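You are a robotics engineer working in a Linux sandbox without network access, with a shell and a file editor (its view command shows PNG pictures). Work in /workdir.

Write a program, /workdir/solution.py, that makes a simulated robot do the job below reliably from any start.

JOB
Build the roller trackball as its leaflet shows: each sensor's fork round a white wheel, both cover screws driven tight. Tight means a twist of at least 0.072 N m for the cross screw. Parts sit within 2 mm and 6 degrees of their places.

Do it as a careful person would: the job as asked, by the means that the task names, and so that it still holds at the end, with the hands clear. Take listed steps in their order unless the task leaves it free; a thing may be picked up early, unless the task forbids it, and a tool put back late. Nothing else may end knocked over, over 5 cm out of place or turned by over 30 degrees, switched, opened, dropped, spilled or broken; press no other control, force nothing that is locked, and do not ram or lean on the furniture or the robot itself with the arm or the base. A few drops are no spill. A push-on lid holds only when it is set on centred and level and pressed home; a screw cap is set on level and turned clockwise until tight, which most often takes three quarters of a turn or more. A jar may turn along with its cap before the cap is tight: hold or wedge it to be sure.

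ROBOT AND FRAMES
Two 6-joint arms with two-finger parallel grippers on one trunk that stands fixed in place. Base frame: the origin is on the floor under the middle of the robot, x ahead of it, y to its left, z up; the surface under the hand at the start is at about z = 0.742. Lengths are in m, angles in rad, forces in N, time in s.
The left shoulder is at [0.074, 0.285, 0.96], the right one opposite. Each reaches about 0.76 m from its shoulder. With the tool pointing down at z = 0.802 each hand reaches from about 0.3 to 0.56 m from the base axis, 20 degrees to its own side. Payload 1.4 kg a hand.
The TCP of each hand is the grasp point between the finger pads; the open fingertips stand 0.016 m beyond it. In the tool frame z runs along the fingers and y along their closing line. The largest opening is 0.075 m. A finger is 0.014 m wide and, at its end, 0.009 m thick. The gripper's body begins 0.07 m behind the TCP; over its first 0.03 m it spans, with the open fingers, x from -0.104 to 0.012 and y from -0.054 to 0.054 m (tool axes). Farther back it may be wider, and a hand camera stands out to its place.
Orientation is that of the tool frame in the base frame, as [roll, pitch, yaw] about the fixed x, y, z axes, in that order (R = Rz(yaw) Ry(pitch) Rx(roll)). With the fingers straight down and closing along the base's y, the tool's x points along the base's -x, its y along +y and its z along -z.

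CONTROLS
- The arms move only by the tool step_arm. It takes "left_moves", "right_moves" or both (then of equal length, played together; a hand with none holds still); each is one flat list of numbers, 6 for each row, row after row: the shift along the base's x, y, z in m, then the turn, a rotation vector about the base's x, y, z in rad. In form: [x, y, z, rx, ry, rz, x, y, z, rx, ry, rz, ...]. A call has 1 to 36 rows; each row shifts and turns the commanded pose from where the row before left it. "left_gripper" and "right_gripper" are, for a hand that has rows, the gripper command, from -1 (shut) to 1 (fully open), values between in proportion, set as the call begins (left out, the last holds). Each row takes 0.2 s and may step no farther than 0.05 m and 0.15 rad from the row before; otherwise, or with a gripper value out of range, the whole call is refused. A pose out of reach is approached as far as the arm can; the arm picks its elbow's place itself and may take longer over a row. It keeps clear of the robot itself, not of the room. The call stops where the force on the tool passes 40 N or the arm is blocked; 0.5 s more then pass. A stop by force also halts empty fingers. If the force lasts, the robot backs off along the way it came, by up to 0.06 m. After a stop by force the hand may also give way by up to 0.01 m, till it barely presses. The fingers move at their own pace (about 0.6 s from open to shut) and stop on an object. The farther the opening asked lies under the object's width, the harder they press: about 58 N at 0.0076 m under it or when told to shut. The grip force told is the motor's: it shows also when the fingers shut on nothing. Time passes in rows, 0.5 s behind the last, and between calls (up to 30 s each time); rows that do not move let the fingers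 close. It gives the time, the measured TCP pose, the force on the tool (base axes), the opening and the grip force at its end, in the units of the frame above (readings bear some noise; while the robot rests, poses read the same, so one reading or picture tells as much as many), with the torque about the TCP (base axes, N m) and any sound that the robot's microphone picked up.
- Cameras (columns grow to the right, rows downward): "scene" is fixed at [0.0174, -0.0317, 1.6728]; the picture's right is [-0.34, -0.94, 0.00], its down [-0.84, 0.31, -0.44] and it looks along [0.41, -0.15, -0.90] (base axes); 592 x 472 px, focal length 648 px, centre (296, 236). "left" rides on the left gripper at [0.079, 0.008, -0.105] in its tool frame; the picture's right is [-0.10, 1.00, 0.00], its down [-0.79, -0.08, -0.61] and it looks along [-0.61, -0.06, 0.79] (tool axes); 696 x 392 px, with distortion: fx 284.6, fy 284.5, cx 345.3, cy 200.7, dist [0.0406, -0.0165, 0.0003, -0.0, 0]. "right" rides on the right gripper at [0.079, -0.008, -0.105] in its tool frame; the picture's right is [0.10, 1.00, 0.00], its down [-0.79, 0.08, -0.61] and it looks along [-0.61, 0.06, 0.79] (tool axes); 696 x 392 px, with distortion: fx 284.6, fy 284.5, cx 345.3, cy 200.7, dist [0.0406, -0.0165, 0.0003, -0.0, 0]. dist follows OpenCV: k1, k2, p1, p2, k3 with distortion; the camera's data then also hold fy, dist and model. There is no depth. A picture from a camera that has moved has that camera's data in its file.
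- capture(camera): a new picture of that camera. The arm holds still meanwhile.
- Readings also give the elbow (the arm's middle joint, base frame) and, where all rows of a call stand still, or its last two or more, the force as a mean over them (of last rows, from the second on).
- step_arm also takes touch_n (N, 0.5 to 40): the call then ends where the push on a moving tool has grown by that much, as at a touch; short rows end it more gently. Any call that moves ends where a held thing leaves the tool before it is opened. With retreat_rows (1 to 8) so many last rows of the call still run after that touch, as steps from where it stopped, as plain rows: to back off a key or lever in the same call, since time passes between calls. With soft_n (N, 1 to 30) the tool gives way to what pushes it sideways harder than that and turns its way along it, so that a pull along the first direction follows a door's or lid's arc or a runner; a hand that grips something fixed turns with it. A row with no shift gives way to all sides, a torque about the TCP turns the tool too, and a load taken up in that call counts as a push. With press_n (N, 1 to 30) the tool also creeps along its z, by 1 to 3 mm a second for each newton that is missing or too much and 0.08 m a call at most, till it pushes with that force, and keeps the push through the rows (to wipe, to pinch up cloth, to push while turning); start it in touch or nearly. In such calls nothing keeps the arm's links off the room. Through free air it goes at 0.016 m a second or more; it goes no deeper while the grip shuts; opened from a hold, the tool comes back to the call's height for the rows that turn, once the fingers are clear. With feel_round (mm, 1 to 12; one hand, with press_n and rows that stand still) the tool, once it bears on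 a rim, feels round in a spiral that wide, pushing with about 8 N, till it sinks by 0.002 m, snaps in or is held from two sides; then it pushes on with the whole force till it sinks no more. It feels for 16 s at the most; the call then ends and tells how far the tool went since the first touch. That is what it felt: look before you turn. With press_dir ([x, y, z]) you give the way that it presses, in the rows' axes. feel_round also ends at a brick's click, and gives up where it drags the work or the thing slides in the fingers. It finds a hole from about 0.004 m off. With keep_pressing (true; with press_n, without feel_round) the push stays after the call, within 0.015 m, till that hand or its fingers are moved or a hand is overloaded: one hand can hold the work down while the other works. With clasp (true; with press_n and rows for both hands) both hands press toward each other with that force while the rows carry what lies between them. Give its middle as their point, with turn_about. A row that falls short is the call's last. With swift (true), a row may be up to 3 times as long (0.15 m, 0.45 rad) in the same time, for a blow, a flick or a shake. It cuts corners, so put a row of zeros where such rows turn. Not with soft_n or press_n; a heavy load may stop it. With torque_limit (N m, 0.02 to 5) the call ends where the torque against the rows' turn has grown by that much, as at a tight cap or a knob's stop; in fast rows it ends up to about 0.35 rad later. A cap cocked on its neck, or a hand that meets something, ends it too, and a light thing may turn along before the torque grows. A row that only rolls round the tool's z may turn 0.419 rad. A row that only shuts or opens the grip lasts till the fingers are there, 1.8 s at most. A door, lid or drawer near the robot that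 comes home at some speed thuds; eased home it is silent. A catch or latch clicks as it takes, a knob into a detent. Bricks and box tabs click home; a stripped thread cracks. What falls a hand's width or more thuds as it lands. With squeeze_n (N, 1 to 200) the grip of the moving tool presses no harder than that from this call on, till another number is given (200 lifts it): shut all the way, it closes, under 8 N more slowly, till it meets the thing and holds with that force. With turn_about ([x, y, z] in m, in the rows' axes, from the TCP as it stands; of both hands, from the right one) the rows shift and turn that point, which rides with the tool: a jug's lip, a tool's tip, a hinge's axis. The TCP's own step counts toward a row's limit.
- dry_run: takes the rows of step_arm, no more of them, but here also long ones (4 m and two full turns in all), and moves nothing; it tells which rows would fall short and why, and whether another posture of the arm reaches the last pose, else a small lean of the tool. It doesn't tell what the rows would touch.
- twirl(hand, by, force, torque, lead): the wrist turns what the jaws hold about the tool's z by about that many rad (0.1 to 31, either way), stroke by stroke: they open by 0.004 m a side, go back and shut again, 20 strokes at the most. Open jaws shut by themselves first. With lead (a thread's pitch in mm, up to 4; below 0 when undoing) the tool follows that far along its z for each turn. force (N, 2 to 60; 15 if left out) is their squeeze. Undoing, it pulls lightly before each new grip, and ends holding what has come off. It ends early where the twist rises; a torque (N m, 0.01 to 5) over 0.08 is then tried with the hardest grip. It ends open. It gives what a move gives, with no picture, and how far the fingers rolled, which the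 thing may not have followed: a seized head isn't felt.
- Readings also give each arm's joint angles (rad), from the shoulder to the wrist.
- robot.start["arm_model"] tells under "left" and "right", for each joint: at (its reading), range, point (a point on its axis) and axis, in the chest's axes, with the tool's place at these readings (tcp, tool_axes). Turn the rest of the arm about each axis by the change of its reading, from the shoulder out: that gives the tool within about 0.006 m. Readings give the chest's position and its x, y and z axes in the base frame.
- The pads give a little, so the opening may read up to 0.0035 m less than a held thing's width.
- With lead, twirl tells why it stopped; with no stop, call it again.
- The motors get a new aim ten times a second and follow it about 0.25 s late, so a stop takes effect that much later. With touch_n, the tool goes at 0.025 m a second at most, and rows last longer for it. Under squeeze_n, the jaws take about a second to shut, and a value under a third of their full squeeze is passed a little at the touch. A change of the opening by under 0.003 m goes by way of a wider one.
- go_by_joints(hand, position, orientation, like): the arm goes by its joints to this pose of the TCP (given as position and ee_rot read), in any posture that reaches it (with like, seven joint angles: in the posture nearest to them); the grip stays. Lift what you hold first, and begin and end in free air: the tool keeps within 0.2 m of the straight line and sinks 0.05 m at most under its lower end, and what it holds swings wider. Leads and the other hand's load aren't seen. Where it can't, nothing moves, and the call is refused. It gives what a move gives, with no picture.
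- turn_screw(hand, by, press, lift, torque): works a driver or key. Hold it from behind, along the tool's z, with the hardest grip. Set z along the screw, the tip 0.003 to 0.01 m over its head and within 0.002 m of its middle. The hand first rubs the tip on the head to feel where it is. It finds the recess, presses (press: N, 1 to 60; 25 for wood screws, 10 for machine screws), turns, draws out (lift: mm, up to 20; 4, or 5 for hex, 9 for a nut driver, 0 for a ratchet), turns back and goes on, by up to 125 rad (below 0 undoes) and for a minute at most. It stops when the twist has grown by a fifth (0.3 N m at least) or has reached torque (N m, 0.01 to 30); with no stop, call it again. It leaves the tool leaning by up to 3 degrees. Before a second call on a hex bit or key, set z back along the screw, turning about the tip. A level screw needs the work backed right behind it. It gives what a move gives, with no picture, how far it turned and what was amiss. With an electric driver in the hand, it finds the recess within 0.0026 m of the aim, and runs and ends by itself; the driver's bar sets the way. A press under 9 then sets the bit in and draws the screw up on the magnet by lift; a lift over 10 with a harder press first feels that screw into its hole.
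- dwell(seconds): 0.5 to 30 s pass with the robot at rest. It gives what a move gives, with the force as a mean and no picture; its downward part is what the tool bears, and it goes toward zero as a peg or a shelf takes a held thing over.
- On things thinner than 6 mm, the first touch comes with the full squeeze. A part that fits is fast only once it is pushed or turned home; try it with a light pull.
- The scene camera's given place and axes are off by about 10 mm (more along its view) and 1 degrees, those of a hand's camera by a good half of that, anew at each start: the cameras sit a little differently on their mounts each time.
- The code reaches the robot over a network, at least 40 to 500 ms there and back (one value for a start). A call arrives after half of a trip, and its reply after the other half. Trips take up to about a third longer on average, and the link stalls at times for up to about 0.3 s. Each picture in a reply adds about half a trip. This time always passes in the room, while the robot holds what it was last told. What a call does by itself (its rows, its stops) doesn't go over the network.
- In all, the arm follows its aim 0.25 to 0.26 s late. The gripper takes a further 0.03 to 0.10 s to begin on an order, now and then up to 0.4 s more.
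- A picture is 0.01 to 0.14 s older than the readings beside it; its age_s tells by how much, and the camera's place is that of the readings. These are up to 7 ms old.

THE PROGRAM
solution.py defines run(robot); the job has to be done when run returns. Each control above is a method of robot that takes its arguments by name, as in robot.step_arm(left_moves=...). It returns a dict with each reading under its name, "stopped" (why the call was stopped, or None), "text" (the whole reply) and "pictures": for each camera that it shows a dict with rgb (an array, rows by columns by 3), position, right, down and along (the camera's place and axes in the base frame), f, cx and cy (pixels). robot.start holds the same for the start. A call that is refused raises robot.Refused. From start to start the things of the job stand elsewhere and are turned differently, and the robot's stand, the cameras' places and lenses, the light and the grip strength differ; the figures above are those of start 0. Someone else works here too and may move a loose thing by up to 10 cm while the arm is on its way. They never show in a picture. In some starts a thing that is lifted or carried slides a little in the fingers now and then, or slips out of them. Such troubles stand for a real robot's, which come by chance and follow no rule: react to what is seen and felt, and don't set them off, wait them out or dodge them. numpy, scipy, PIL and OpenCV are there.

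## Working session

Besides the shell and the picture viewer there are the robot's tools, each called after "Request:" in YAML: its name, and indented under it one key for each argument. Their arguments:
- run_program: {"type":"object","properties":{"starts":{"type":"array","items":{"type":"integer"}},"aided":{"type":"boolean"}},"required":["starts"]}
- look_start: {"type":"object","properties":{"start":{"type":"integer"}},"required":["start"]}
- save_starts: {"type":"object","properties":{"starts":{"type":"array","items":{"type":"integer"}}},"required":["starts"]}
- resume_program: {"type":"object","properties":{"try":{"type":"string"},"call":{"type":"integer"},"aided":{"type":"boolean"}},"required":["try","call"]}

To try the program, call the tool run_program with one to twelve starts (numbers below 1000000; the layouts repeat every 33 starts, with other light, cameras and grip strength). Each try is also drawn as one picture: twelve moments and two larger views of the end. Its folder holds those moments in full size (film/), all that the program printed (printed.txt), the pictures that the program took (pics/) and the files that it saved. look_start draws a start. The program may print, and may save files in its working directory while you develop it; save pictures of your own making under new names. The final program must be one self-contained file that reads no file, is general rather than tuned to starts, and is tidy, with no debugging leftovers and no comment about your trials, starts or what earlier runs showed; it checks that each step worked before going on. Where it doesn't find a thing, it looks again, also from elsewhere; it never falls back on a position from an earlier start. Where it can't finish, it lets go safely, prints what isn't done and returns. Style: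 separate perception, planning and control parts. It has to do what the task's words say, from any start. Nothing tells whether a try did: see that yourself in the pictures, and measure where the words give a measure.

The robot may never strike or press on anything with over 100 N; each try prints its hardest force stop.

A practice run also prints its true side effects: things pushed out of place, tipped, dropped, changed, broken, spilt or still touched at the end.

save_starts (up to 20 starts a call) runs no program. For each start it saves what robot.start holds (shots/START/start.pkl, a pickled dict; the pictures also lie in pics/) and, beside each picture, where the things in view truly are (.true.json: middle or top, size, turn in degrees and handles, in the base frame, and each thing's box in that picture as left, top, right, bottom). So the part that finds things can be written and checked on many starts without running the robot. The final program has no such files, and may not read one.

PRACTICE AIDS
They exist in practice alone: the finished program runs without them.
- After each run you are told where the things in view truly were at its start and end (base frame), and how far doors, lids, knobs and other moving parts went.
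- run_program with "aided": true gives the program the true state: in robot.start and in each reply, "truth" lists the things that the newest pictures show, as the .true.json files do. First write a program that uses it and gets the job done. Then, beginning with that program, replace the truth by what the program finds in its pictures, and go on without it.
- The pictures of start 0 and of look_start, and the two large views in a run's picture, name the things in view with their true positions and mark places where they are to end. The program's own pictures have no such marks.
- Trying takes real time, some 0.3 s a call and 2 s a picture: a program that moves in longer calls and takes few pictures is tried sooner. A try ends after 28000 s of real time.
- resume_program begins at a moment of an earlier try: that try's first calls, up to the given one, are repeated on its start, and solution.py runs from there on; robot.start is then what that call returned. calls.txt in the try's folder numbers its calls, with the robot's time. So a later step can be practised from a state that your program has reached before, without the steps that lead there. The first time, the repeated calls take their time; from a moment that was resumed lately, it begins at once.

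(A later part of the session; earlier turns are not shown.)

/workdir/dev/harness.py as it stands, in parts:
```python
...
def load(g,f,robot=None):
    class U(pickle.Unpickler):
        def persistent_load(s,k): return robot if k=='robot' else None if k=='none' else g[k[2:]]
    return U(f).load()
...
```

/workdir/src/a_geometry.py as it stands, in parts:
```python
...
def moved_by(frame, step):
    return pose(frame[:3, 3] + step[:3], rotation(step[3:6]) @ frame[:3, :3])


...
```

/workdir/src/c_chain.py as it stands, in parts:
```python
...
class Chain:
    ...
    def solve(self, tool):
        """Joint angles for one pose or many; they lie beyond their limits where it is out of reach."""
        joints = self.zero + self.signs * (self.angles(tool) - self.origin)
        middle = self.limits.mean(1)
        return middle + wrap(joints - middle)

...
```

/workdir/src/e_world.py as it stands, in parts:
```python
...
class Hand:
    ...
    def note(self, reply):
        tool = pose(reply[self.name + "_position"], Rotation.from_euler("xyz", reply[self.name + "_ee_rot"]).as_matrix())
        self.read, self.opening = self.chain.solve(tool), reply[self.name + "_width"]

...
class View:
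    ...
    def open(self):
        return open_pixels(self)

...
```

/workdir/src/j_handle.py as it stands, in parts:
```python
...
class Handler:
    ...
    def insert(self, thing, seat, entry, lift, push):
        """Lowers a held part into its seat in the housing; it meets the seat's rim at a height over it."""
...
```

Request:
resume_program:
  try: "027_start4"
  call: 94
  aided: true

```text
start 4: the program ran to its end; ended at 929 s after 372 calls; force stops 0; side effects: tb driver is still touched; picture: runs/034_start4/film.png
truly, at the start (base frame, m): trackball housing middle [0.375, -0.088, 0.762], turned 4.0 degrees; encoder roller middle [0.512, 0.114, 0.76], turned -86.0 degrees; encoder roller middle [0.515, 0.063, 0.76], turned -86.0 degrees; brass idler roller middle [0.513, 0.012, 0.76], turned -86.0 degrees; optical fork sensor middle [0.269, -0.303, 0.756], turned 30.0 degrees; optical fork sensor middle [0.515, -0.226, 0.756], turned 1.0 degrees; red ball middle [0.554, -0.054, 0.775], turned 94.0 degrees; trackball cover middle [0.381, -0.235, 0.757], turned -92.0 degrees; cross screw middle [0.488, -0.037, 0.758], turned 94.0 degrees; cross screw middle [0.491, -0.078, 0.758], turned 94.0 degrees; red plug middle [0.303, 0.181, 0.748], turned -90.0 degrees; green plug middle [0.258, 0.181, 0.748], turned -90.0 degrees; blue plug middle [0.348, 0.181, 0.748], turned -90.0 degrees; white trackball middle [0.311, -0.368, 0.76], turned 123.0 degrees; yellow plug middle [0.393, 0.181, 0.748], turned -90.0 degrees; yellow parts tray middle [0.311, -0.368, 0.75], turned 123.0 degrees
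truly, at the end (base frame, m): trackball housing middle [0.375, -0.088, 0.762], turned 4.0 degrees; encoder roller middle [0.512, 0.114, 0.76], turned -86.0 degrees; encoder roller middle [0.515, 0.063, 0.76], turned -86.0 degrees; brass idler roller middle [0.513, 0.012, 0.76], turned -86.0 degrees; optical fork sensor middle [0.269, -0.303, 0.756], turned 30.0 degrees; optical fork sensor middle [0.515, -0.226, 0.756], turned 1.0 degrees; red ball middle [0.554, -0.054, 0.775], turned 94.0 degrees; trackball cover middle [0.375, -0.088, 0.779], turned 4.0 degrees; cross screw middle [0.419, -0.126, 0.781], turned 122.0 degrees; cross screw middle [0.331, -0.05, 0.785], turned -174.0 degrees; blue screwdriver middle [0.426, -0.13, 0.959], turned -51.0 degrees; roller rest middle [0.524, 0.022, 0.751], turned -86.0 degrees; green plug middle [0.258, 0.181, 0.748], turned -90.0 degrees; red plug middle [0.303, 0.181, 0.748], turned -90.0 degrees; blue plug middle [0.348, 0.181, 0.748], turned -90.0 degrees; trackball leaflet middle [0.726, -0.109, 0.875], turned -88.0 degrees
FAILED in 8 drive the screws tight Trouble('right hand out of reach, approached as far as the arm can') call 466
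```

```bash
cd /workdir && sed -n 14,400p runs/034_start4/trace.txt | grep -v "move1 " | cut -c1-330 | head -120
```

```text
  #105 l move9 err [-0.1 0.1 -0.8 -0.1 0.0 -0.0] at [312.6  28.6 798.3]
  #106 held driver 0.63 n164 | 0.68 n171 -> [-0.2 -0.2 -0.3 -0.1 0.1 -0.2]
  #107 l move10 err [0.6 1.0 0.1 0.3 -0.2 0.0] at [390.9  60.4 915.2]
  #108 held driver 0.65 n167 | 0.66 n160
  #109 r move25 err [0.6 -1.6 -2.3 -0.1 0.4 -0.2] at [311.2 -36.6 950.8]
  #110 obs driver ok 0.61 n236 [0.3 -2.1 -2.4 0.0 0.9 -0.7]
  #111 r move13 err [-0.1 -1.1 -0.6 0.1 0.2 -0.1] at [347.1   1.6 934.5]
  #112 obs driver ok 0.50 n197 [0.5 0.5 0.1 -0.0 -0.0 0.0]
  #113 r move11 err [-0.0 0.0 -0.5 0.1 -0.0 -0.0] at [377.   32.9 919.1]
  #114 obs driver ok 0.54 n194 [0.7 1.0 0.3 -0.0 -0.0 0.2]
  #116 jaws 0 -> 28.5 50.9N
  #117 jaws 0.0425 -> 42.6 0.1N
  #118 l move12 err [0.1 0.3 -1.6 0.2 0.1 0.0] at [384.2  90.7 965.2]
  #119 l move22 err [-1.9 -1.8 -1.6 -0.5 0.4 0.0] at [248.1 418.2 978.4]
  #120 held driver 0.54 n182 | 0.54 n181 -> [-0.0 0.0 -0.1 -0.1 -0.0 0.0]
  #122 r move43 err [0.8 0.2 3.2 0.2 -0.2 0.0] at [ 420.8 -127.6  970.1]
  #123 obs rest ok 0.59 n519 [-2.8 -2.5 1.8 -0.1 0.3 0.1]
  #123 obs housing ok 0.76 n738 [0.3 0.1 -0.8 0.1 0.0 -0.1]
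  #123 held driver 0.52 n182 | 0.51 n180 -> [0.2 0.0 -0.1 0.0 0.2 -0.0]
  #124 r move5 err [-1.7 0.8 0.8 -0.1 0.2 0.0] at [ 418.1 -126.7  950.7]
  #125 obs rest ok 0.67 n590 [-0.2 -0.3 0.4 0.0 -0.0 0.0]
  #125 obs housing ok 0.80 n764 [0.0 -0.0 -0.3 0.1 0.0 -0.1]
  #125 held driver 0.50 n176 | 0.49 n172 -> [-0.0 0.1 -0.1 0.0 -0.2 0.0]
  #137 STROKE (np.True_, np.False_) aimed [1.8 1.  7.4] -2[ 0.3 -0.7 2.3] -4[-0.4 -2.1 0.2] 21[ 1. -1.8 1.1] 22[ 1.7 -2.1 0.3] 18[ 2.2 -1.9 0.2] 21[ 2.4 -2.7 -0.5] 22[ 2.3 -3.2 -0.6] 18[ 1.7 -3.7 -0.8] -11[ 2.2 -3.  0.4] head [ 40.5 -43.1  52.4] open 28.5 [(0.784, -144.0), (0.785, -174.0)]
  #138 r move6 err [-0.1 0.2 1.1 0.1 -0.2 -0.0] at [ 419.7 -126.4  951.2]
  #139 r move21 err [0.3 -0.2 3.1 0.1 -0.3 -0.2] at [ 421.5 -129.2  954.3]
  #140 held driver 0.51 n178 | 0.49 n173
  #156 STROKE (np.True_, np.False_) aimed [ 3.6  1.5 12. ] -5[-0.1 -0.4 2.4] -5[ 0.3 0.5 -0.1] 23[1.4 0.4 0.6] 17[2.1 0.5 0.5] 19[2.7 0.2 0.6] 18[ 3. -0.8 -0.3] 21[ 2.7 -1. -0.5] 14[ 1.8 -1.9 -0.6] -9[ 2.8 -0.9 0.6] head [ 40.9 -42.6  51.9] open 28.5 [(0.784, 38.0), (0.785, -174.0)]
  #157 r move6 err [-0.4 0.4 3.0 0.2 -0.3 -0.1] at [ 418.6 -124.4  952.5]
  #159 r move21 err [0.3 0.3 2.5 0.2 -0.0 -0.2] at [ 420.4 -126.7  955.1]
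  #160 held driver 0.47 n165 | 0.47 n167
  #180 STROKE (np.False_, np.False_) aimed [ 4.4  1.7 13.2] -1[-0.  0.3 2.2] -3[-0.3 0.8 -0.1] 14[1.2 0.8 0.7] 16[1.5 0.9 0.6] 17[2.3 0.6 0.6] 21[ 2.5 -0.7 -0.2] 15[ 2.2 -1.1 -0.4] 16[ 1.4 -2. -0.5] -7[ 2.1 -0.8 0.7] head [ 40.9 -42.6  51.9] open 28.5 [(0.784, -140.0), (0.785, -174.0)]
  #181 r move3 err [0.0 -0.3 -3.8 0.0 -0.0 -0.1] at [ 418.9 -124.5  947.8]
  #183 r move23 err [-0.0 -0.5 1.2 -0.1 0.3 -0.6] at [ 419.3 -129.4  949.9]
  #184 obs rest ok 0.68 n580 [0.7 0.7 0.2 0.1 -0.0 -0.1]
  #184 obs housing ok 0.79 n755 [-0.0 -0.1 -0.2 0.0 0.0 -0.1]
  #184 held driver 0.48 n168 | 0.48 n171
  #194 STROKE (np.False_, np.False_) aimed [1.6 1.6 7.4] -4[-1.3 0.7 1.8] -4[-1.2 0.9 -0.4] 20[0.1 1.4 0.2] 19[1.5 1. 0.2] 17[1.9 0.9 0.2] 20[ 1.8 0.1 -0.5] 16[ 1.2 -0.7 -0.7] 18[ 0.5 -2. -0.8] -9[ 1.2 -0.2 0.2] head [ 40.9 -42.6  51.9] open 28.5 [(0.783, 41.0), (0.785, -174.0)]
  #195 r move3 err [0.3 0.1 -0.3 -0.1 0.0 -0.1] at [ 419.5 -125.3  951.4]
  #197 r move23 err [0.0 0.8 1.4 -0.1 0.5 -0.1] at [ 419.9 -129.6  950.1]
  #198 obs rest ok 0.65 n575 [-0.8 -0.5 0.3 0.0 0.0 0.1]
  #198 obs housing ok 0.80 n763 [0.0 -0.0 -0.3 0.1 0.0 -0.1]
  #198 held driver 0.49 n171 | 0.49 n172
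  #213 STROKE (np.False_, np.False_) aimed [ 2.3 -0.4  8.2] -3[ 0.3 -1.4 2.8] -2[-0.1 -1.5 2.1] 24[ 0.6 -1.8 2.8] 22[ 0.3 -1.3 2.9] 23[ 0.1 -0.6 2.7] 19[ 0.3 -0.4 2.2] 20[0.2 0.5 2.1] 20[0.5 0.4 1.9] -11[1.3 1.4 3.1] head [ 40.9 -42.6  51.6] open 28.5 [(0.783, -138.0), (0.785, -174.0)]
  #214 r move2 err [0.7 0.6 0.8 0.1 -0.2 -0.0] at [ 420.8 -125.1  952.1]
  #216 r move23 err [0.1 0.2 1.4 -0.0 0.2 -0.0] at [ 420.6 -128.3  949.8]
  #217 obs rest ok 0.65 n579 [0.5 0.1 -0.1 0.0 -0.0 -0.0]
  #217 obs housing ok 0.81 n771 [-0.0 -0.2 -0.1 0.0 0.0 -0.1]
  #217 held driver 0.49 n171 | 0.48 n171
  #234 STROKE (np.True_, np.False_) aimed [3.4 1.7 8.8] -2[1. 0.5 2.5] -2[ 0.9 -0.2 1.9] 21[0.4 2.5 1. ] 23[1.9 1.5 0.9] 24[2.4 1.2 0.2] 18[ 2.1 0.1 -0.5] 18[ 1.8 -0.1 -0.6] 18[ 0.5 -1.3 -0.8] -7[1.7 0.1 0.4] head [ 41.7 -42.9  51. ] open 28.5 [(0.783, 131.0), (0.785, -174.0)]
  #235 r move6 err [0.1 0.1 5.5 0.3 -0.6 -0.1] at [ 420.  -124.8  954.2]
  #236 r move21 err [-0.2 -0.0 4.8 0.1 0.0 -0.3] at [ 421.3 -127.4  959.1]
  #237 held driver 0.49 n173 | 0.49 n173
  #248 STROKE (np.False_, np.False_) aimed [ 5.6  2.8 17.8] -5[-0.2 -0.4 3.3] -4[-0.3 -0.4 2.6] 17[-0.3 -0.5 3.5] 20[-0.9 -0.1 3.5] 21[-1.1 0.3 3.3] 17[-1.3 0.3 2.4] 18[-1.3 1.6 2.3] 20[-1.6 1.9 2.2] -10[-1.  3.1 3.5] head [ 41.7 -42.9  50.7] open 28.5 [(0.782, -45.0), (0.785, -174.0)]
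  #249 r move2 err [0.7 0.1 1.2 0.0 -0.2 -0.1] at [ 419.1 -123.3  951.7]
  #251 r move23 err [-0.9 1.8 2.7 -0.2 0.1 0.1] at [ 419.1 -127.5  950.1]
  #252 obs rest ok 0.67 n595 [-0.5 -0.2 0.3 0.0 0.0 0.0]
  #252 obs housing ok 0.83 n789 [-0.0 0.1 -0.2 0.1 0.1 -0.1]
  #252 held driver 0.50 n174 | 0.49 n174
  #267 STROKE (np.False_, np.False_) aimed [-0.7  1.2 12.3] -4[-5.3 -1.2 2.6] -3[-8. -2.2 -3.4] -4[-8.1 -2.4 -2.3] head [ 41.7 -42.9  50.7] open 28.5 [(0.782, -45.0), (0.785, -174.0)]
  #268 r move3 err [-0.6 -0.4 1.9 -0.1 0.1 -0.1] at [ 418.8 -133.8  952.1]
  #269 r move6 err [-0.8 1.2 3.2 -0.0 -0.2 0.3] at [ 419.8 -129.6  950.6]
  #270 obs rest ok 0.68 n614 [-0.1 -0.0 0.3 0.0 -0.0 0.0]
  #270 obs housing ok 0.82 n786 [-0.0 -0.1 -0.1 0.0 0.0 -0.1]
  #270 held driver 0.49 n171 | 0.49 n174
  #286 STROKE (np.False_, np.False_) aimed [ 2.6  0.1 10.2] -2[ 0.3 -1.2 4.5] -6[-0.7 -1.3 2.4] 20[-0.3 -1.7 3.4] 20[-1.2 -1.5 3.3] 18[-1.6 -0.3 3.5] 19[-1.6 0.  2.5] 11[-2.  1.5 2.2] 18[-1.7 1.4 2.2] -11[-0.2 1.8 3.5] head [ 41.7 -42.9  50.4] open 28.5 [(0.782, 136.0), (0.785, -174.0)]
  #287 r move2 err [-1.7 -0.7 -1.8 -0.2 0.4 -0.1] at [ 416.7 -127.   948.3]
  #289 r move23 err [-1.0 0.1 6.0 0.2 -0.3 0.2] at [ 420.2 -128.9  953.2]
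  #290 obs rest ok 0.67 n580 [0.2 -0.4 -0.3 -0.0 -0.0 0.0]
  #290 obs housing ok 0.82 n783 [0.0 -0.1 -0.2 0.0 0.0 -0.1]
  #290 held driver 0.51 n180 | 0.49 n174
  #308 STROKE (np.False_, np.False_) aimed [ 4.4  2.8 13.9] -4[0.5 0.5 4.6] -4[-0.3 -0.2 2.7] 17[ 0.2 -0.2 3.6] 20[0.2 0.2 3.3] 18[-0.4 0.4 3.4] 13[-1.1 0.6 2.7] 16[-0.8 0.4 2.5] 12[-1.4 0.7 2.4] -8[-0.5 2.  3.7] head [ 41.7 -42.9  50.1] open 28.5 [(0.781, -41.0), (0.785, -174.0)]
  #309 r move2 err [-0.9 -0.1 2.7 -0.1 0.2 0.1] at [ 417.5 -125.7  952.5]
  #311 r move23 err [-1.8 -0.8 3.7 -0.2 0.1 -0.0] at [ 417.3 -131.   950.5]
  #312 obs rest ok 0.70 n640 [0.0 0.3 0.5 0.1 -0.0 -0.0]
  #312 obs housing ok 0.82 n792 [0.0 -0.0 -0.2 0.0 0.0 -0.1]
  #312 held driver 0.50 n176 | 0.50 n176
  #331 STROKE (np.False_, np.False_) aimed [ 1.3  1.7 10.8] -5[-3.4 -0.2 3.1] -4[-3.3 -0.3 2.3] 17[-2.9 0.4 3.3] 18[-2.6 1.3 3.1] 12[-2.4 3.1 3.2] 8[-1.7 3.4 2.3] 11[-0.9 2.7 2.2] 11[-0.6 2.  2.1] -10[1.4 3.3 3.6] head [ 41.7 -42.9  49.8] open 28.5 [(0.781, 143.0), (0.785, -174.0)]
  #332 r move2 err [-2.7 -1.1 0.1 -0.3 0.7 -0.0] at [ 415.7 -125.9  949.6]
  #334 r move23 err [-2.3 -0.4 3.9 0.0 0.1 -0.0] at [ 419.5 -131.2  950.4]
  #335 obs rest ok 0.66 n560 [1.0 0.8 0.1 0.1 -0.1 -0.1]
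  #335 obs housing ok 0.82 n783 [-0.0 -0.1 -0.1 0.0 0.0 -0.1]
  #335 held driver 0.49 n174 | 0.50 n178
  #356 STROKE (np.False_, np.False_) aimed [ 2.8 -0.8 11.9] -5[-2. -3.4 2.1] -4[-4.1 -4.2 -2.3] 20[-3.9 -4.5 -1.6] 14[-5.3 -4.7 -1.8] 18[-5.8 -5.8 -1.8] 16[-7.4 -6.3 -2.4] 14[-9. -6.2 -2.2] 16[-10.7 -6.5 -2.2] -10[-12.7 -6.6 -1.3] head [ 41.7 -42.9  49.8] open 28.5 [(0.781, 143.0), (0.785, -174.0)]
  #357 r move3 err [-2.5 -1.4 -0.3 -0.2 0.5 0.1] at [ 409.3 -131.2  949. ]
  #359 r move24 err [-1.6 0.2 4.2 0.1 0.2 0.1] at [ 418.4 -128.1  950.7]
  #360 obs rest FAIL 0.51 n439 [-0.5 -1.4 -0.4 -0.1 -0.0 0.1]
  #360 obs housing ok 0.83 n782 [-1.1 1.7 0.3 0.2 0.1 0.0]
  #360 held driver 0.48 n170 | 0.47 n167
  #381 STROKE (np.False_, np.False_) aimed [ 1.   2.1 15.1] -5[-5.2 -0.7 3.4] -3[-5.6 -1.5 2.5] 11[-12.9 -4.4 -1.6] 15[-12.4 -4.6 -1.5] 15[-12.4 -5.  -1.5] 15[-13.1 -5.5 -2.2] 13[-14.4 -5.6 -2.3] 13[-15.7 -5.9 -2.3] -9[-17.  -6.  -1.2] head [ 41.7 -42.9  49.8] open 28.5 [(0.781, 122.0), (0.785, -174.0)]
  #382 r move3 err [-2.6 -1.2 0.3 -0.3 0.6 -0.0] at [ 407.1 -130.4  949.5]
  #384 r move24 err [-3.7 -0.4 2.4 0.1 0.3 0.4] at [ 415.9 -132.   948.9]
  #385 obs rest ok 0.68 n593 [-0.6 -0.5 0.2 0.0 -0.0 0.2]
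  #385 obs housing ok 0.82 n787 [0.1 -0.1 -0.2 0.0 0.0 -0.0]
  #385 held driver 0.50 n175 | 0.51 n179
  #406 STROKE (np.False_, np.False_) aimed [-0.7 -1.3 10.3] -3[-6.2 -3.8 2.2] -4[-8.3 -5.7 -2.5] 20[-7.8 -5.5 -1.8] 15[-9. -6.2 -1.6] 14[-10.  -6.6 -1.7] 17[-12.3 -7.5 -2.2] 14[-13.9 -7.9 -2.1] 20[-15.2 -8.8 -2.1] -11[-16.3 -8.1 -1.4] head [ 41.7 -42.9  49.8] open 28.5 [(0.781, 122.0), (0.785, -174.0)]
  #407 r move3 err [-1.9 -0.8 2.5 -0.2 0.4 -0.0] at [ 407.4 -132.8  951.8]
  #409 r move25 err [-3.0 -0.8 4.5 -0.2 0.5 0.1] at [ 419.3 -130.   951. ]
  #410 obs rest ok 0.66 n580 [-0.7 -0.4 0.2 0.0 0.0 0.1]
  #410 obs housing ok 0.83 n796 [-0.0 0.1 -0.2 0.0 0.1 -0.1]
  #410 held driver 0.49 n172 | 0.49 n174
  #431 STROKE (np.False_, np.False_) aimed [ 0.8  0.5 14.5] -4[-6.2 -3.1 2. ] -5[-9.2 -4.1 -2.4] 21[-7.4 -4.3 -1.6] 15[-7.8 -4.8 -1.3] 14[-8.7 -5.9 -1.5] 17[-10.2 -6.8 -1.8] 14[-11.7 -7.4 -1.9] 18[-13.4 -7.7 -1.9] -10[-14.9 -7.9 -1. ] head [ 41.7 -42.9  49.8] open 28.5 [(0.781, 122.0), (0.785, -174.0)]
  #432 r move3 err [-1.3 -0.3 4.8 -0.1 0.2 -0.1] at [ 411.6 -130.7  953.9]
  #434 r move24 err [-1.8 0.7 4.5 -0.2 0.3 0.2] at [ 416.7 -128.5  950.9]
  #435 obs rest ok 0.67 n600 [0.5 0.3 0.1 0.0 -0.0 -0.1]
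  #435 obs housing ok 0.82 n785 [-0.1 0.0 -0.1 0.0 0.0 -0.1]
  #435 held driver 0.50 n176 | 0.50 n178
  #452 STROKE (np.False_, np.False_) aimed [ 6.8  5.  29.6] -2[-8.1 -2.6 1.5] -7[-10.2 -3.5 -2.4] 12[-8. -3.2 -1.8] 17[-8.2 -2.9 -1.7] 16[-9. -3.5 -1.7] 20[-10.3 -4.3 -2.1] 14[-11.9 -5.1 -2. ] 21[-13.4 -5.7 -2.2] -11[-14.3 -5.6 -0.9] head [ 41.7 -42.9  49.8] open 28.5 [(0.781, 122.0), (0.785, -174.0)]
  #453 r move3 err [-1.5 -0.4 7.4 -0.1 0.1 -0.0] at [ 413.7 -126.6  956.3]
  #455 r move24 err [-1.6 0.8 5.1 -0.2 0.3 0.3] at [ 419.7 -131.2  951.6]
  #456 obs rest ok 0.67 n599 [0.8 0.3 -0.2 0.0 -0.1 -0.1]
  #456 obs housing ok 0.83 n790 [-0.0 -0.1 -0.0 0.0 0.0 -0.0]
  #456 held driver 0.49 n171 | 0.48 n170
Traceback (most recent call last):
  File "/workdir/dev/harness.py", line 90, in run
    (job.attempt(name,step) if hasattr(job,'attempt') else step())
                                                           ~~~~^^
  File "solution.py", line 2002, in drive_screws
    Screwing(self, screw).run()
    ~~~~~~~~~~~~~~~~~~~~~~~~~^^
```

```bash
cd /workdir && cat tmp/t20.py; sed -n 14,400p runs/034_start4/trace.txt | awk '/#138 /,/#194 /' | cut -c1-120 | head -70; OMP_NUM_THREADS=1 python - <<'EOF'
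import sys;sys.path.insert(0,'dev')
from showfit import *
import harness,lib
for f in ('runs/034_start4/ck_8_94.pkl','runs/034_start4/end.pkl'):
    job=harness.load(vars(lib),open(f,'rb'));print((job.arms['right'].friction.T*1e3).round(1))
EOF
```

```text
import sys;sys.path.insert(0,'/workdir/dev')
from showfit import *
run=sys.argv[1];a,b=int(sys.argv[2]),int(sys.argv[3]);hn=sys.argv[5] if len(sys.argv)>5 else 'right'
S,L=pickle.load(open(f'/workdir/runs/{run}/log.pkl','rb'))
job=harness.load(globals(),open(sys.argv[4],'rb'));arm=job.arms[hn];ch=arm.chain;cmd=arm.command
np.set_printoptions(precision=1,suppress=True,linewidth=200)
prev=arm.hand.read
for c,n,k,r in L:
    if n!='step_arm' or hn+'_moves' not in k: continue
    rows=np.array(k[hn+'_moves']).reshape(-1,6);C=[]
    for row in rows: cmd=moved_by(cmd,row);C.append(ch.solve(cmd))
    arm.hand.note(r);q=arm.hand.read
    if a<=c<=b: print(c,len(rows),'lead',(C[-2]-prev)*1e3,'moved',(q-prev)*1e3,'lag',(C[-2]-q)*1e3,'F',r[hn+'_force'])
    prev=q
  #138 r move6 err [-0.1 0.2 1.1 0.1 -0.2 -0.0] at [ 419.7 -126.4  951.2]
  #139 r move21 err [0.3 -0.2 3.1 0.1 -0.3 -0.2] at [ 421.5 -129.2  954.3]
  #140 held driver 0.51 n178 | 0.49 n173
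  #141 r move1 err [-0.6 1.5 0.4 0.1 0.0 0.0] at [ 418.8 -126.3  954.7]
  #142 r move1 err [-0.2 0.7 0.1 -0.1 -0.0 0.2] at [ 419.  -126.5  954.8]
  #143 r move1 err [0.4 -0.7 -0.2 -0.2 -0.1 -0.1] at [ 419.5 -127.5  954.6]
  #144 r move1 err [0.4 -0.4 0.3 -0.1 -0.2 -0.0] at [ 419.6 -127.2  954.9]
  #145 r move1 err [0.4 -0.7 0.0 -0.1 -0.0 -0.2] at [ 419.5 -127.6  954.9]
  #146 r move1 err [-0.3 0.5 -0.0 0.2 0.1 -0.0] at [ 419.  -126.6  954.9]
  #147 r move1 err [0.0 -0.1 0.2 -0.1 -0.0 0.0] at [ 419.3 -127.3  955.1]
  #156 r move1 err [0.3 0.6 1.2 0.2 -0.2 -0.2] at [ 418.8 -124.9  943.7]
  #156 STROKE (np.True_, np.False_) aimed [ 3.6  1.5 12. ] -5[-0.1 -0.4 2.4] -5[ 0.3 0.5 -0.1] 23[1.4 0.4 0.6] 17[2.1 0.
  #157 r move6 err [-0.4 0.4 3.0 0.2 -0.3 -0.1] at [ 418.6 -124.4  952.5]
  #159 r move21 err [0.3 0.3 2.5 0.2 -0.0 -0.2] at [ 420.4 -126.7  955.1]
  #160 held driver 0.47 n165 | 0.47 n167
  #161 r move1 err [0.4 -0.7 0.0 -0.1 0.0 -0.2] at [ 419.7 -127.4  955.1]
  #162 r move1 err [0.5 -0.7 0.2 -0.2 -0.1 0.2] at [ 420.  -127.5  955.3]
  #163 r move1 err [0.4 -0.3 0.0 -0.1 -0.1 -0.1] at [ 420.  -127.2  955.3]
  #164 r move1 err [-0.7 0.9 -0.1 0.2 0.1 0.1] at [ 418.9 -126.   955.2]
  #165 r move1 err [-0.2 0.8 -0.0 0.0 -0.0 0.1] at [ 419.3 -126.   955.2]
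  #166 r move1 err [-0.3 0.5 0.1 0.2 0.1 -0.0] at [ 419.  -126.   955.3]
  #167 r move1 err [0.8 -0.7 0.1 -0.1 -0.1 -0.2] at [ 420.1 -127.2  955.4]
  #168 r move1 err [0.2 -0.7 0.1 -0.1 -0.0 -0.2] at [ 419.8 -127.3  955.5]
  #169 r move1 err [0.2 -0.5 0.1 -0.2 -0.0 -0.1] at [ 419.9 -127.2  955.6]
  #170 r move1 err [-0.3 0.6 0.1 0.3 0.1 0.3] at [ 419.4 -126.1  955.7]
  #171 r move1 err [0.1 -0.0 0.1 -0.1 -0.1 -0.0] at [ 419.9 -126.9  955.8]
  #180 r move1 err [0.1 0.7 1.2 0.2 -0.2 -0.2] at [ 418.8 -124.2  943.3]
  #180 STROKE (np.False_, np.False_) aimed [ 4.4  1.7 13.2] -1[-0.  0.3 2.2] -3[-0.3 0.8 -0.1] 14[1.2 0.8 0.7] 16[1.5 0.
  #181 r move3 err [0.0 -0.3 -3.8 0.0 -0.0 -0.1] at [ 418.9 -124.5  947.8]
  #183 r move23 err [-0.0 -0.5 1.2 -0.1 0.3 -0.6] at [ 419.3 -129.4  949.9]
  #184 obs rest ok 0.68 n580 [0.7 0.7 0.2 0.1 -0.0 -0.1]
  #184 obs housing ok 0.79 n755 [-0.0 -0.1 -0.2 0.0 0.0 -0.1]
  #184 held driver 0.48 n168 | 0.48 n171
  #185 r move1 err [0.4 0.1 0.1 -0.0 -0.0 0.1] at [ 420.2 -128.4  950. ]
  #194 r move1 err [-0.0 1.3 1.0 0.2 -0.3 -0.2] at [ 419.3 -125.5  942.9]
[[-0.2 -7.7  1.1 -2.8  2.1 -0.5]
 [10.3 23.8 15.9 14.4 15.3 13.6]]
[[-4.   1.5  4.5 -8.  -2.7 -4. ]
 [10.7 24.6 20.8 18.9 14.3 14.1]]
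```

```bash
cd /workdir && OMP_NUM_THREADS=1 python tmp/t20.py 034_start4 122 172 runs/034_start4/ck_8_94.pkl | cut -c1-200
```

```text
122 10 lead [  -8.2  209.4 -230.3   28.4  -12.3  -22.6] moved [   1.9  199.7 -221.4   24.6   -0.    -7.6] lag [-10.    9.7  -8.9   3.8 -12.3 -14.9] F [-0.4, -0.3, -1.1]
124 8 lead [  14.4  -55.7  117.8 -104.4  -21.2   11.1] moved [  5.  -19.1 101.9 -85.2  -7.    5.4] lag [  9.4 -36.5  15.9 -19.1 -14.2   5.7] F [0.4, -0.9, -0.9]
126 4 lead [-16.3 -13.7  -2.2  -3.7   2.2 -41.8] moved [ -5.1   1.1  -2.    1.9   0.1 -22.5] lag [-11.2 -14.8  -0.2  -5.6   2.1 -19.3] F [-1.4, 0.1, -2.1]
127 4 lead [  0.2 -13.7  -2.2  -3.7   2.2 -22. ] moved [ 0.6 -1.8  2.2 -3.1 -0.  -4.5] lag [ -0.4 -11.9  -4.4  -0.5   2.2 -17.4] F [-0.6, 0.1, -1.7]
128 4 lead [  0.2 -13.7  -2.2  -3.7   2.2  15.1] moved [-0.1  1.1 -2.   1.7  0.   4.5] lag [  0.3 -14.8  -0.2  -5.4   2.2  10.6] F [-1.3, 0.0, -2.2]
129 6 lead [ 0.2 30.7 -2.1 -3.1  2.2 -3.2] moved [-2.3 14.5 -1.9  1.3 -0.  -1. ] lag [ 2.4 16.2 -0.2 -4.4  2.2 -2.2] F [-1.3, 0.1, -1.7]
130 3 lead [ 0.2 44.2 19.8 -4.6  2.2 -3.5] moved [ 0.1  3.2  3.6 -2.2  3.   0.9] lag [ 0.  41.  16.2 -2.4 -0.7 -4.4] F [-3.3, -1.1, 6.2]
131 6 lead [   0.   -46.1   96.7 -160.    47.7  546.5] moved [   0.7  -42.9   62.6 -151.4   33.2  525.6] lag [-0.6 -3.2 34.1 -8.6 14.5 20.9] F [2.6, 1.8, 6.0]
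132 5 lead [  -0.6  -30.6   80.1 -115.3  106.   544.9] moved [  -0.5  -30.8   53.  -119.4   91.3  523.3] lag [-0.1  0.2 27.1  4.1 14.6 21.6] F [1.6, 0.9, 3.0]
133 5 lead [ -0.1  -9.7  44.4 -36.2 139.6 532. ] moved [  0.6  -9.2  16.1 -43.7 126.1 513.6] lag [-0.7 -0.5 28.2  7.5 13.4 18.3] F [2.9, 1.0, 3.8]
134 5 lead [ -0.7  54.6 -22.3  67.  139.4 528.2] moved [ -1.3  12.5 -17.4  37.  126.6 507.5] lag [ 0.6 42.1 -5.  30.  12.9 20.7] F [-3.2, -2.2, 3.4]
135 5 lead [  0.6  68.9 -48.4 132.5 107.4 543.6] moved [  1.3  26.5 -43.1 106.3  98.1 521.9] lag [-0.6 42.5 -5.3 26.1  9.2 21.6] F [-1.9, -1.5, 4.4]
136 5 lead [ -0.6  82.2 -66.7 169.6  45.9 558.6] moved [  0.1  37.5 -57.8 148.6  38.8 540.2] lag [-0.7 44.7 -9.  20.9  7.1 18.5] F [-2.6, -2.1, 4.3]
137 4 lead [  0.2 -13.7  -2.1  -3.6   2.6  -3.4] moved [ 1.1 -1.8 -2.   2.6 -0.   7.6] lag [ -0.9 -11.9  -0.1  -6.2   2.6 -10.9] F [0.0, -0.4, -0.9]
138 9 lead [  0.2 -53.   -2.2  -4.1   2.6  -3.3] moved [  0.6 -19.4   1.4  -1.2   0.    0.7] lag [ -0.4 -33.5  -3.6  -2.9   2.5  -3.9] F [-0.1, 0.0, -0.6]
139 35 lead [    0.2    11.5   -21.4    12.5  -519.3 -3137.7] moved [   -0.3    -3.1    -7.4     8.6  -504.7 -3117.9] lag [  0.5  14.6 -14.    3.9 -14.7 -19.8] F [-0.5, 0.0, -1.0]
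141 4 lead [ 17.  -11.6  -1.   -5.2   2.1  38.7] moved [ 8.7 -0.4 -1.   0.  -1.6 32. ] lag [  8.2 -11.2   0.1  -5.2   3.7   6.6] F [0.1, -0.3, -1.5]
142 4 lead [ -1.  -11.6  -1.   -5.2  24.3  -4. ] moved [ 2.4  0.8 -1.6  1.3  7.  -0.8] lag [ -3.3 -12.4   0.7  -6.5  17.3  -3.2] F [0.1, 0.4, -1.9]
143 4 lead [ -1.  -11.6  -1.   -5.2  19.6  -4. ] moved [-0.2  0.3  0.4 -0.6  6.   0.7] lag [ -0.8 -11.9  -1.4  -4.6  13.6  -4.7] F [-2.4, -0.7, -2.2]
144 4 lead [ -1.  -11.6  -1.   -5.2 -19.3  -4. ] moved [-0.3 -1.2  0.6 -1.5 -1.9  0.3] lag [ -0.7 -10.4  -1.5  -3.7 -17.4  -4.3] F [0.8, 1.1, -1.6]
145 4 lead [ -1.  -11.6  -1.   -5.2 -19.   15. ] moved [-1.7  0.3 -0.5  0.3 -1.9  7.1] lag [  0.7 -11.9  -0.5  -5.5 -17.1   7.9] F [0.3, 0.4, -0.6]
146 4 lead [ -1.  -11.6  -1.   -5.2 -19.6  -4. ] moved [-0.2 -0.5  0.7 -0.6 -7.  -0. ] lag [ -0.8 -11.1  -1.6  -4.6 -12.6  -4. ] F [0.0, -0.1, -1.9]
147 4 lead [ -1.  -11.6  -1.   -5.2  19.7  -4. ] moved [ 0.2  0.2 -1.   1.1  5.   0.1] lag [ -1.2 -11.7   0.   -6.3  14.7  -4.2] F [-0.4, 0.1, -0.2]
148 6 lead [-1.  44.9 -0.8 -4.2  0.1 -3.9] moved [ 0.2 25.6 -0.8  0.6  0.4  0.7] lag [-1.2 19.4  0.  -4.8 -0.4 -4.6] F [-2.1, -0.9, 0.1]
149 3 lead [-1.  46.3 21.  -6.3 -3.9 -4.3] moved [ 0.7  4.8  2.7 -6.7 -1.1  0.4] lag [-1.7 41.5 18.3  0.4 -2.9 -4.8] F [0.1, -0.4, 7.7]
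150 6 lead [  -1.7  -44.9   96.9 -153.5   52.3  543.1] moved [  -0.4  -41.5   62.1 -147.8   39.3  520.1] lag [-1.3 -3.4 34.8 -5.7 13.  22.9] F [2.6, 1.7, 4.8]
151 5 lead [  -1.3  -28.9   77.8 -105.7  109.7  543.9] moved [  -0.4  -27.5   45.  -109.2   97.1  526.6] lag [-0.9 -1.4 32.7  3.5 12.6 17.3] F [2.7, 1.2, 5.2]
152 5 lead [ -0.9  -9.   46.5 -28.7 139.3 526.6] moved [ -0.8  -7.2  12.4 -34.2 126.9 507.8] lag [-0.1 -1.8 34.2  5.5 12.5 18.7] F [2.3, 0.5, 4.9]
153 5 lead [ -0.1  55.5 -18.6  72.  136.5 530.1] moved [  0.4  13.5 -18.4  44.  128.4 512.4] lag [-0.5 42.  -0.2 28.   8.1 17.8] F [-1.8, -0.8, 3.0]
154 5 lead [ -0.5  70.9 -46.5 137.   97.2 544. ] moved [  1.2  19.3 -32.  102.5  90.9 522.8] lag [ -1.7  51.6 -14.5  34.5   6.4  21.2] F [-2.5, -1.9, 5.3]
155 5 lead [ -1.7  92.4 -77.1 180.7  35.2 561.1] moved [ -0.1  42.6 -65.3 158.5  31.5 547. ] lag [ -1.6  49.8 -11.8  22.2   3.6  14.1] F [-2.9, -1.4, 4.2]
156 4 lead [ -1.  -11.7  -0.8  -4.6   0.4  -4. ] moved [ 0.7 -2.7 -0.7 -0.5 -0.8  4.5] lag [-1.7 -9.  -0.1 -4.2  1.2 -8.5] F [1.8, 1.0, 1.7]
157 9 lead [ -1.  -50.9  -0.9  -5.2   0.4  -3.9] moved [  1.1 -23.1  -0.2   1.6  -0.5   2.2] lag [ -2.1 -27.8  -0.7  -6.8   0.9  -6.1] F [1.7, 1.6, -0.9]
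158 36 lead [   -1.      9.1   -12.     -7.9  -520.4 -3206.8] moved [   -0.1    -3.     -4.4    -5.6  -508.8 -3188.8] lag [ -0.9  12.1  -7.7  -2.2 -11.6 -18. ] F [-3.6, -1.7, -1.8]Traceback (most recent call last):
  File "/workdir/tmp/t20.py", line 13, in <module>
    if a<=c<=b: print(c,len(rows),'lead',(C[-2]-prev)*1e3,'moved',(q-prev)*1e3,'lag',(C[-2]-q)*1e3,'F',r[hn+'_force'])
                                          ~^^^^
IndexError: list index out of range
```

```bash
cd /workdir && sed -i 's/(C\[-2\]-prev)/(C[max(-2,-len(C))]-prev)/; s/(C\[-2\]-q)/(C[max(-2,-len(C))]-q)/' tmp/t20.py && OMP_NUM_THREADS=1 python tmp/t20.py 034_start4 122 470 runs/034_start4/ck_8_94.pkl > tmp/o.txt; python - <<'EOF'
import re,numpy as np
for l in open('/workdir/tmp/o.txt'):
    m=re.findall(r'\[([^\]]*)\]',l);c,n=map(int,l.split()[:2])
    lead,mv,lag=[np.array(x.split(),float) for x in m[:3]]
    if abs(mv[1])>10 and abs(mv[5])<100: print(c,n,'J2 moved',mv[1],'lag',lag)
EOF
OMP_NUM_THREADS=1 python - <<'EOF'
import pickle
S,L=pickle.load(open('/workdir/runs/034_start4/log.pkl','rb'))
for c,n,k,r in L:
    if c in(130,134,136,137,466): print(c,r['text'][:900],'\n')
EOF
```

```text
122 10 J2 moved 199.7 lag [-10.    9.7  -8.9   3.8 -12.3 -14.9]
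124 8 J2 moved -19.1 lag [  9.4 -36.5  15.9 -19.1 -14.2   5.7]
129 6 J2 moved 14.5 lag [ 2.4 16.2 -0.2 -4.4  2.2 -2.2]
138 9 J2 moved -19.4 lag [ -0.4 -33.5  -3.6  -2.9   2.5  -3.9]
148 6 J2 moved 25.6 lag [-1.2 19.4  0.  -4.8 -0.4 -4.6]
157 9 J2 moved -23.1 lag [ -2.1 -27.8  -0.7  -6.8   0.9  -6.1]
172 6 J2 moved 30.2 lag [-1.7 19.1  3.2 -7.4  1.  -1.2]
186 6 J2 moved 13.7 lag [-1.5 19.9 -0.2 -6.4 -0.5 -3.7]
205 6 J2 moved 16.7 lag [-0.7 18.2  4.7 -9.6 -1.3 -3.1]
226 6 J2 moved 16.9 lag [-0.7 18.5  1.9 -7.6  0.5 -1.7]
235 9 J2 moved -28.0 lag [ -0.9 -26.8   4.4 -11.9   0.9  -3.2]
240 6 J2 moved 36.9 lag [ 0.5 23.1 -0.6 -6.9  1.4 -4.9]
265 6 J2 moved 26.4 lag [ -2.4  19.5   1.9 -10.   -0.7  -3.8]
266 3 J2 moved 17.9 lag [ -2.1  27.7  25.1 -16.8   7.3  -3.3]
269 9 J2 moved -46.2 lag [  5.3 -33.9  26.6 -33.3  14.5 -15.6]
278 6 J2 moved 15.2 lag [-2.8 25.3  1.7 -8.7  1.  -2.2]
300 6 J2 moved 25.3 lag [-3.9 28.   2.5 -9.5 -3.5 -3.9]
323 6 J2 moved 21.0 lag [ -4.2  25.1   2.2 -12.5  -0.2  -4.7]
348 6 J2 moved 26.4 lag [ -4.2  25.6   2.1 -10.8  -3.2  -4.5]
349 3 J2 moved 13.5 lag [ -4.   39.9  25.4 -14.5  -4.2  -4.3]
373 6 J2 moved 32.8 lag [ -5.1  28.2   4.  -13.1  -2.4  -5.4]
398 6 J2 moved 21.6 lag [ -3.7  27.9   0.2 -13.6   0.2  -3.1]
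399 3 J2 moved 12.0 lag [ -3.2  42.4  20.5 -12.6  -2.4  -3.6]
423 6 J2 moved 33.5 lag [ -3.4  27.5   1.8 -13.2   0.8  -4.2]
424 3 J2 moved 11.5 lag [ -5.4  43.7  21.5 -19.    0.1  -5.1]
444 6 J2 moved 78.3 lag [ -4.1  21.1   7.4 -23.9  -1.4  -1.8]
445 3 J2 moved 13.4 lag [ -3.8  41.8  25.8 -27.2  -1.8  -7.1]
130 time: 325.7
left_position: [0.2489, 0.4196, 0.9769]
left_ee_rot: [-3.131, 0.0, -2.777]
left_force: [-0.3, -0.9, -0.2]
left_moment: [0.0, 0.0, 0.0]
left_width: 0.0749
left_finger_force: 0.0
left_joint angles: [-0.539, -0.019, 0.0, 1.855, 1.306, 1.56, -0.173]
left_elbow: [0.0731, 0.3055, 1.2207]
right_position: [0.4175, -0.1286, 0.9437]
right_ee_rot: [3.124, 0.264, -1.131]
right_force: [-3.3, -1.1, 6.2]
right_moment: [0.04, 0.0, -0.01]
right_width: 0.0285
right_finger_force: 51.5
right_joint angles: [0.445, 0.508, 0.0, 1.306, 1.344, 1.307, -1.571]
right_elbow: [0.1956, -0.2378, 1.1907]
right joints allow a turn about the tool's z of: [3.84, -0.349]
chest position: [-0.0, -0.0002, 0.9601]
chest axes: [[1.0, 0.0, 0.0001], [0.0, 1.0, 0.0], [-0.0001, 0.0, 1.0]] 

134 time: 332.5
left_position: [0.2492, 0.4198, 0.9771]
left_ee_rot: [-3.131, 0.002, -2.776]
left_force: [-1.6, -0.2, -1.2]
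left_moment: [-0.02, 0.01, -0.02]
left_width: 0.0749
left_finger_force: 0.0
left_joint angles: [-0.539, -0.019, 0.0, 1.855, 1.306, 1.56, -0.173]
left_elbow: [0.0731, 0.3055, 1.2207]
right_position: [0.4185, -0.127, 0.9428]
right_ee_rot: [3.135, 0.244, 3.073]
right_force: [-3.2, -2.2, 3.4]
right_moment: [0.0, -0.06, 0.04]
right_width: 0.0285
right_finger_force: 50.6
right_joint angles: [0.445, 0.436, 0.0, 1.422, 1.066, 1.684, 0.499]
right_elbow: [0.179, -0.2411, 1.1996]
right joints allow a turn about the tool's z of: [1.571, -2.618]
chest position: [-0.0, -0.0002, 0.9601]
chest axes: [[1.0, 0.0, 0.0001], [0.0, 1.0, 0.0], [-0.0001, 0.0, 1.0]] 

136 time: 335.8
left_position: [0.2493, 0.4198, 0.9772]
left_ee_rot: [-3.131, 0.002, -2.776]
left_force: [-0.1, 0.3, -1.1]
left_moment: [-0.01, 0.01, -0.02]
left_width: 0.0749
left_finger_force: 0.1
left_joint angles: [-0.539, -0.019, 0.0, 1.854, 1.306, 1.56, -0.173]
left_elbow: [0.0731, 0.3055, 1.2207]
right_position: [0.4189, -0.127, 0.9427]
right_ee_rot: [-3.138, 0.25, 2.026]
right_force: [-2.6, -2.1, 4.3]
right_moment: [0.03, 0.01, 0.04]
right_width: 0.0285
right_finger_force: 51.1
right_joint angles: [0.447, 0.501, 0.0, 1.321, 1.321, 1.822, 1.562]
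right_elbow: [0.1936, -0.239, 1.1892]
right joints allow a turn about the tool's z of: [0.349, -3.84]
chest position: [-0.0, -0.0002, 0.9601]
chest axes: [[1.0, 0.0, 0.0001], [0.0, 1.0, 0.0], [-0.0001, 0.0, 1.0]] 

137 time: 337.3
left_position: [0.2493, 0.4199, 0.9773]
left_ee_rot: [-3.131, 0.002, -2.776]
left_force: [-0.9, -0.1, 0.1]
left_mean force: [-0.3, -0.19, -0.37]
left_moment: [-0.03, -0.01, 0.0]
left_width: 0.0749
left_finger_force: 0.0
left_joint angles: [-0.539, -0.019, 0.0, 1.854, 1.306, 1.56, -0.173]
left_elbow: [0.0731, 0.3055, 1.2207]
right_position: [0.4189, -0.1265, 0.9439]
right_ee_rot: [3.142, 0.25, 2.019]
right_force: [0.0, -0.4, -0.9]
right_mean force: [-0.06, -0.02, 0.22]
right_moment: [-0.04, 0.01, -0.01]
right_width: 0.0285
right_finger_force: 51.2
right_joint angles: [0.447, 0.499, 0.0, 1.319, 1.323, 1.82, 1.569]
right_elbow: [0.1936, -0.239, 1.1892]
right joints allow a turn about the tool's z of: [0.349, -3.665]
chest position: [0.0001, -0.0002, 0.9601]
chest axes: [[1.0, 0.0, 0.0], [0.0, 1.0, 0.0], [0.0, 0.0, 1.0]] 

466 time: 929.1
left_position: [0.2504, 0.4203, 0.9788]
left_ee_rot: [-3.131, 0.009, -2.777]
left_force: [0.2, -0.4, -0.2]
left_moment: [-0.04, -0.03, 0.0]
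left_width: 0.0749
left_finger_force: 0.0
left_joint angles: [-0.539, -0.019, 0.0, 1.848, 1.306, 1.559, -0.175]
left_elbow: [0.0731, 0.3055, 1.2207]
right_position: [0.4239, -0.1288, 1.0088]
right_ee_rot: [-3.089, 0.258, -1.135]
right_force: [-0.8, -0.6, -1.8]
right_moment: [0.01, -0.05, 0.01]
right_width: 0.0285
right_finger_force: 51.5
right_joint angles: [0.44, 0.492, 0.0, 1.072, 1.522, 1.314, -1.553]
right_elbow: [0.1904, -0.2387, 1.1948]
right hand out of reach, approached as far as the arm can: row 1 (row 1: joint 4 at its end (1 is at the shoulder); short by 0.005 m and 0.017 rad)
right joints allow a turn about the tool's z of: [0.0, -0.349]
chest position: [0.0001, -0.0002, 0.9601]
chest axes: [[1.0, 0.0, 0.0], [0.0, 1.0, 0.0], [ 
```

```bash
cd /workdir && ls runs/034_start4 | head -20; sed -n 128,134p runs/034_start4/calls.txt | cut -c1-600
```

```text
calls.txt
ck_8_94.pkl
end.pkl
film
film.png
fits.pkl
log.pkl
pics
printed.txt
solution.py
trace.txt
128 322.6 s step_arm
129 324.5 s step_arm
130 325.7 s step_arm
131 327.6 s step_arm
132 329.2 s step_arm
133 330.9 s step_arm
134 332.5 s step_arm
```

```bash
cd /workdir && cat > tmp/t34.py <<'EOF'
import sys;sys.path.insert(0,'/workdir/dev')
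from showfit import *
S,L=pickle.load(open(f'/workdir/runs/034_start4/log.pkl','rb'))
job=harness.load(globals(),open('runs/034_start4/ck_8_94.pkl','rb'));arm=job.arms['right'];ch=arm.chain
np.set_printoptions(precision=1,suppress=True,linewidth=200)
calls=[129,148,172,186,205,226,240,265,278,300,323,348,373,398,423,444]
def trial(name,f):
    cmd=arm.command;out=[]
    for c,n,k,r in L:
        if n!='step_arm' or 'right_moves' not in k: continue
        for row in np.array(k['right_moves']).reshape(-1,6): cmd=moved_by(cmd,f(row))
        arm.hand.note(r)
        if c in calls: out.append((ch.solve(cmd)-arm.hand.read)*1e3)
    out=np.array(out);print(name);print(out.T[:4])
trial('exact',lambda r:r)
for d in (3,4,5): trial(d,lambda r:r.round(d))
trial('dead',lambda r:np.r_[r[:3]*(np.linalg.norm(r[:3])>1e-4),r[3:]*(np.linalg.norm(r[3:])>1e-3)])
EOF
OMP_NUM_THREADS=1 python tmp/t34.py
```

```text
exact
[[  2.4  -1.2  -1.7  -1.5  -0.7  -0.7   0.5  -2.4  -2.8  -3.9  -4.2  -4.2  -5.1  -3.7  -3.4  -4.1]
 [ 16.2  19.4  19.1  19.9  18.2  18.5  23.1  19.5  25.3  28.   25.1  25.6  28.2  27.9  27.5  21.1]
 [ -0.2   0.    3.2  -0.2   4.7   1.9  -0.6   1.9   1.7   2.5   2.2   2.1   4.    0.2   1.8   7.4]
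 [ -4.4  -4.8  -7.4  -6.4  -9.6  -7.6  -6.9 -10.   -8.7  -9.5 -12.5 -10.8 -13.1 -13.6 -13.2 -23.9]]
3
[[ -3.   -2.6  -1.3  -2.5   5.4  11.5   7.4   8.3   8.4   9.4   0.5  -4.8  -7.5  -4.2  -5.6 -11.5]
 [ 10.   20.3  29.1  28.   33.9  24.9  36.8  29.   38.   30.3  29.1  20.   20.8  29.9  18.   14. ]
 [  2.8 -18.8 -38.9 -47.  -56.6 -49.4 -67.4 -63.1 -72.7 -66.8 -87.3 -62.8 -62.1 -85.  -72.5 -89.6]
 [ -1.4  13.   26.8  26.2  29.1  28.7  41.8  43.9  50.4  54.3  72.7  58.4  62.6  73.   68.7  80.6]]
4
[[ 2.8  0.1  0.8  0.3  0.   1.8  3.1  1.5  1.4  0.3  0.9  1.7  1.   2.2  0.9  1.1]
 [15.2 16.6 14.6 15.6 13.3 11.9 16.4 10.1 15.2 16.   9.4  9.4 11.8 10.5 12.2  8.4]
 [ 1.2  1.1  4.5 -1.8  1.3 -0.5 -5.  -2.1 -1.8  0.2  2.9  1.9  1.6 -3.7 -7.5 -9.1]
 [-4.6 -3.4 -5.  -1.1 -1.6  1.3  4.3  2.8  3.8  3.6  0.8  3.8  4.2  6.1 10.1  4.2]]
5
[[  2.5  -1.2  -1.8  -1.6  -0.8  -0.7   0.5  -2.1  -2.5  -3.5  -3.8  -3.9  -4.8  -3.4  -3.   -3.9]
 [ 16.5  19.7  19.7  20.6  19.1  19.4  24.1  20.5  26.2  29.1  26.2  27.1  29.4  29.   28.5  22.2]
 [ -0.8  -0.5   2.4  -1.1   3.6   0.8  -1.8   0.9   0.7   1.4   0.9   0.3   2.7  -0.8   1.    6.7]
 [ -4.2  -4.7  -7.2  -6.2  -9.3  -7.5  -6.7 -10.   -8.7  -9.4 -12.4 -10.6 -13.  -13.7 -13.4 -24. ]]
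dead
[[  1.9   0.2   1.7   4.2   6.7   8.5  11.6  10.8  10.2  10.5  11.7  13.1  13.7  17.6  19.9  20.9]
 [ 18.6  22.7  23.8  26.2  26.1  27.8  34.5  31.   37.2  41.4  38.9  40.7  45.1  44.8  47.7  44.9]
 [ -3.7  -7.9  -9.9 -18.8 -18.9 -26.7 -35.2 -35.6 -36.6 -40.6 -44.1 -49.4 -53.5 -59.9 -67.2 -71.1]
 [ -1.2   1.2   2.    6.    5.7  10.7  14.9  13.5  15.6  18.4  17.7  23.   24.4  25.9  31.5  26.4]]
```

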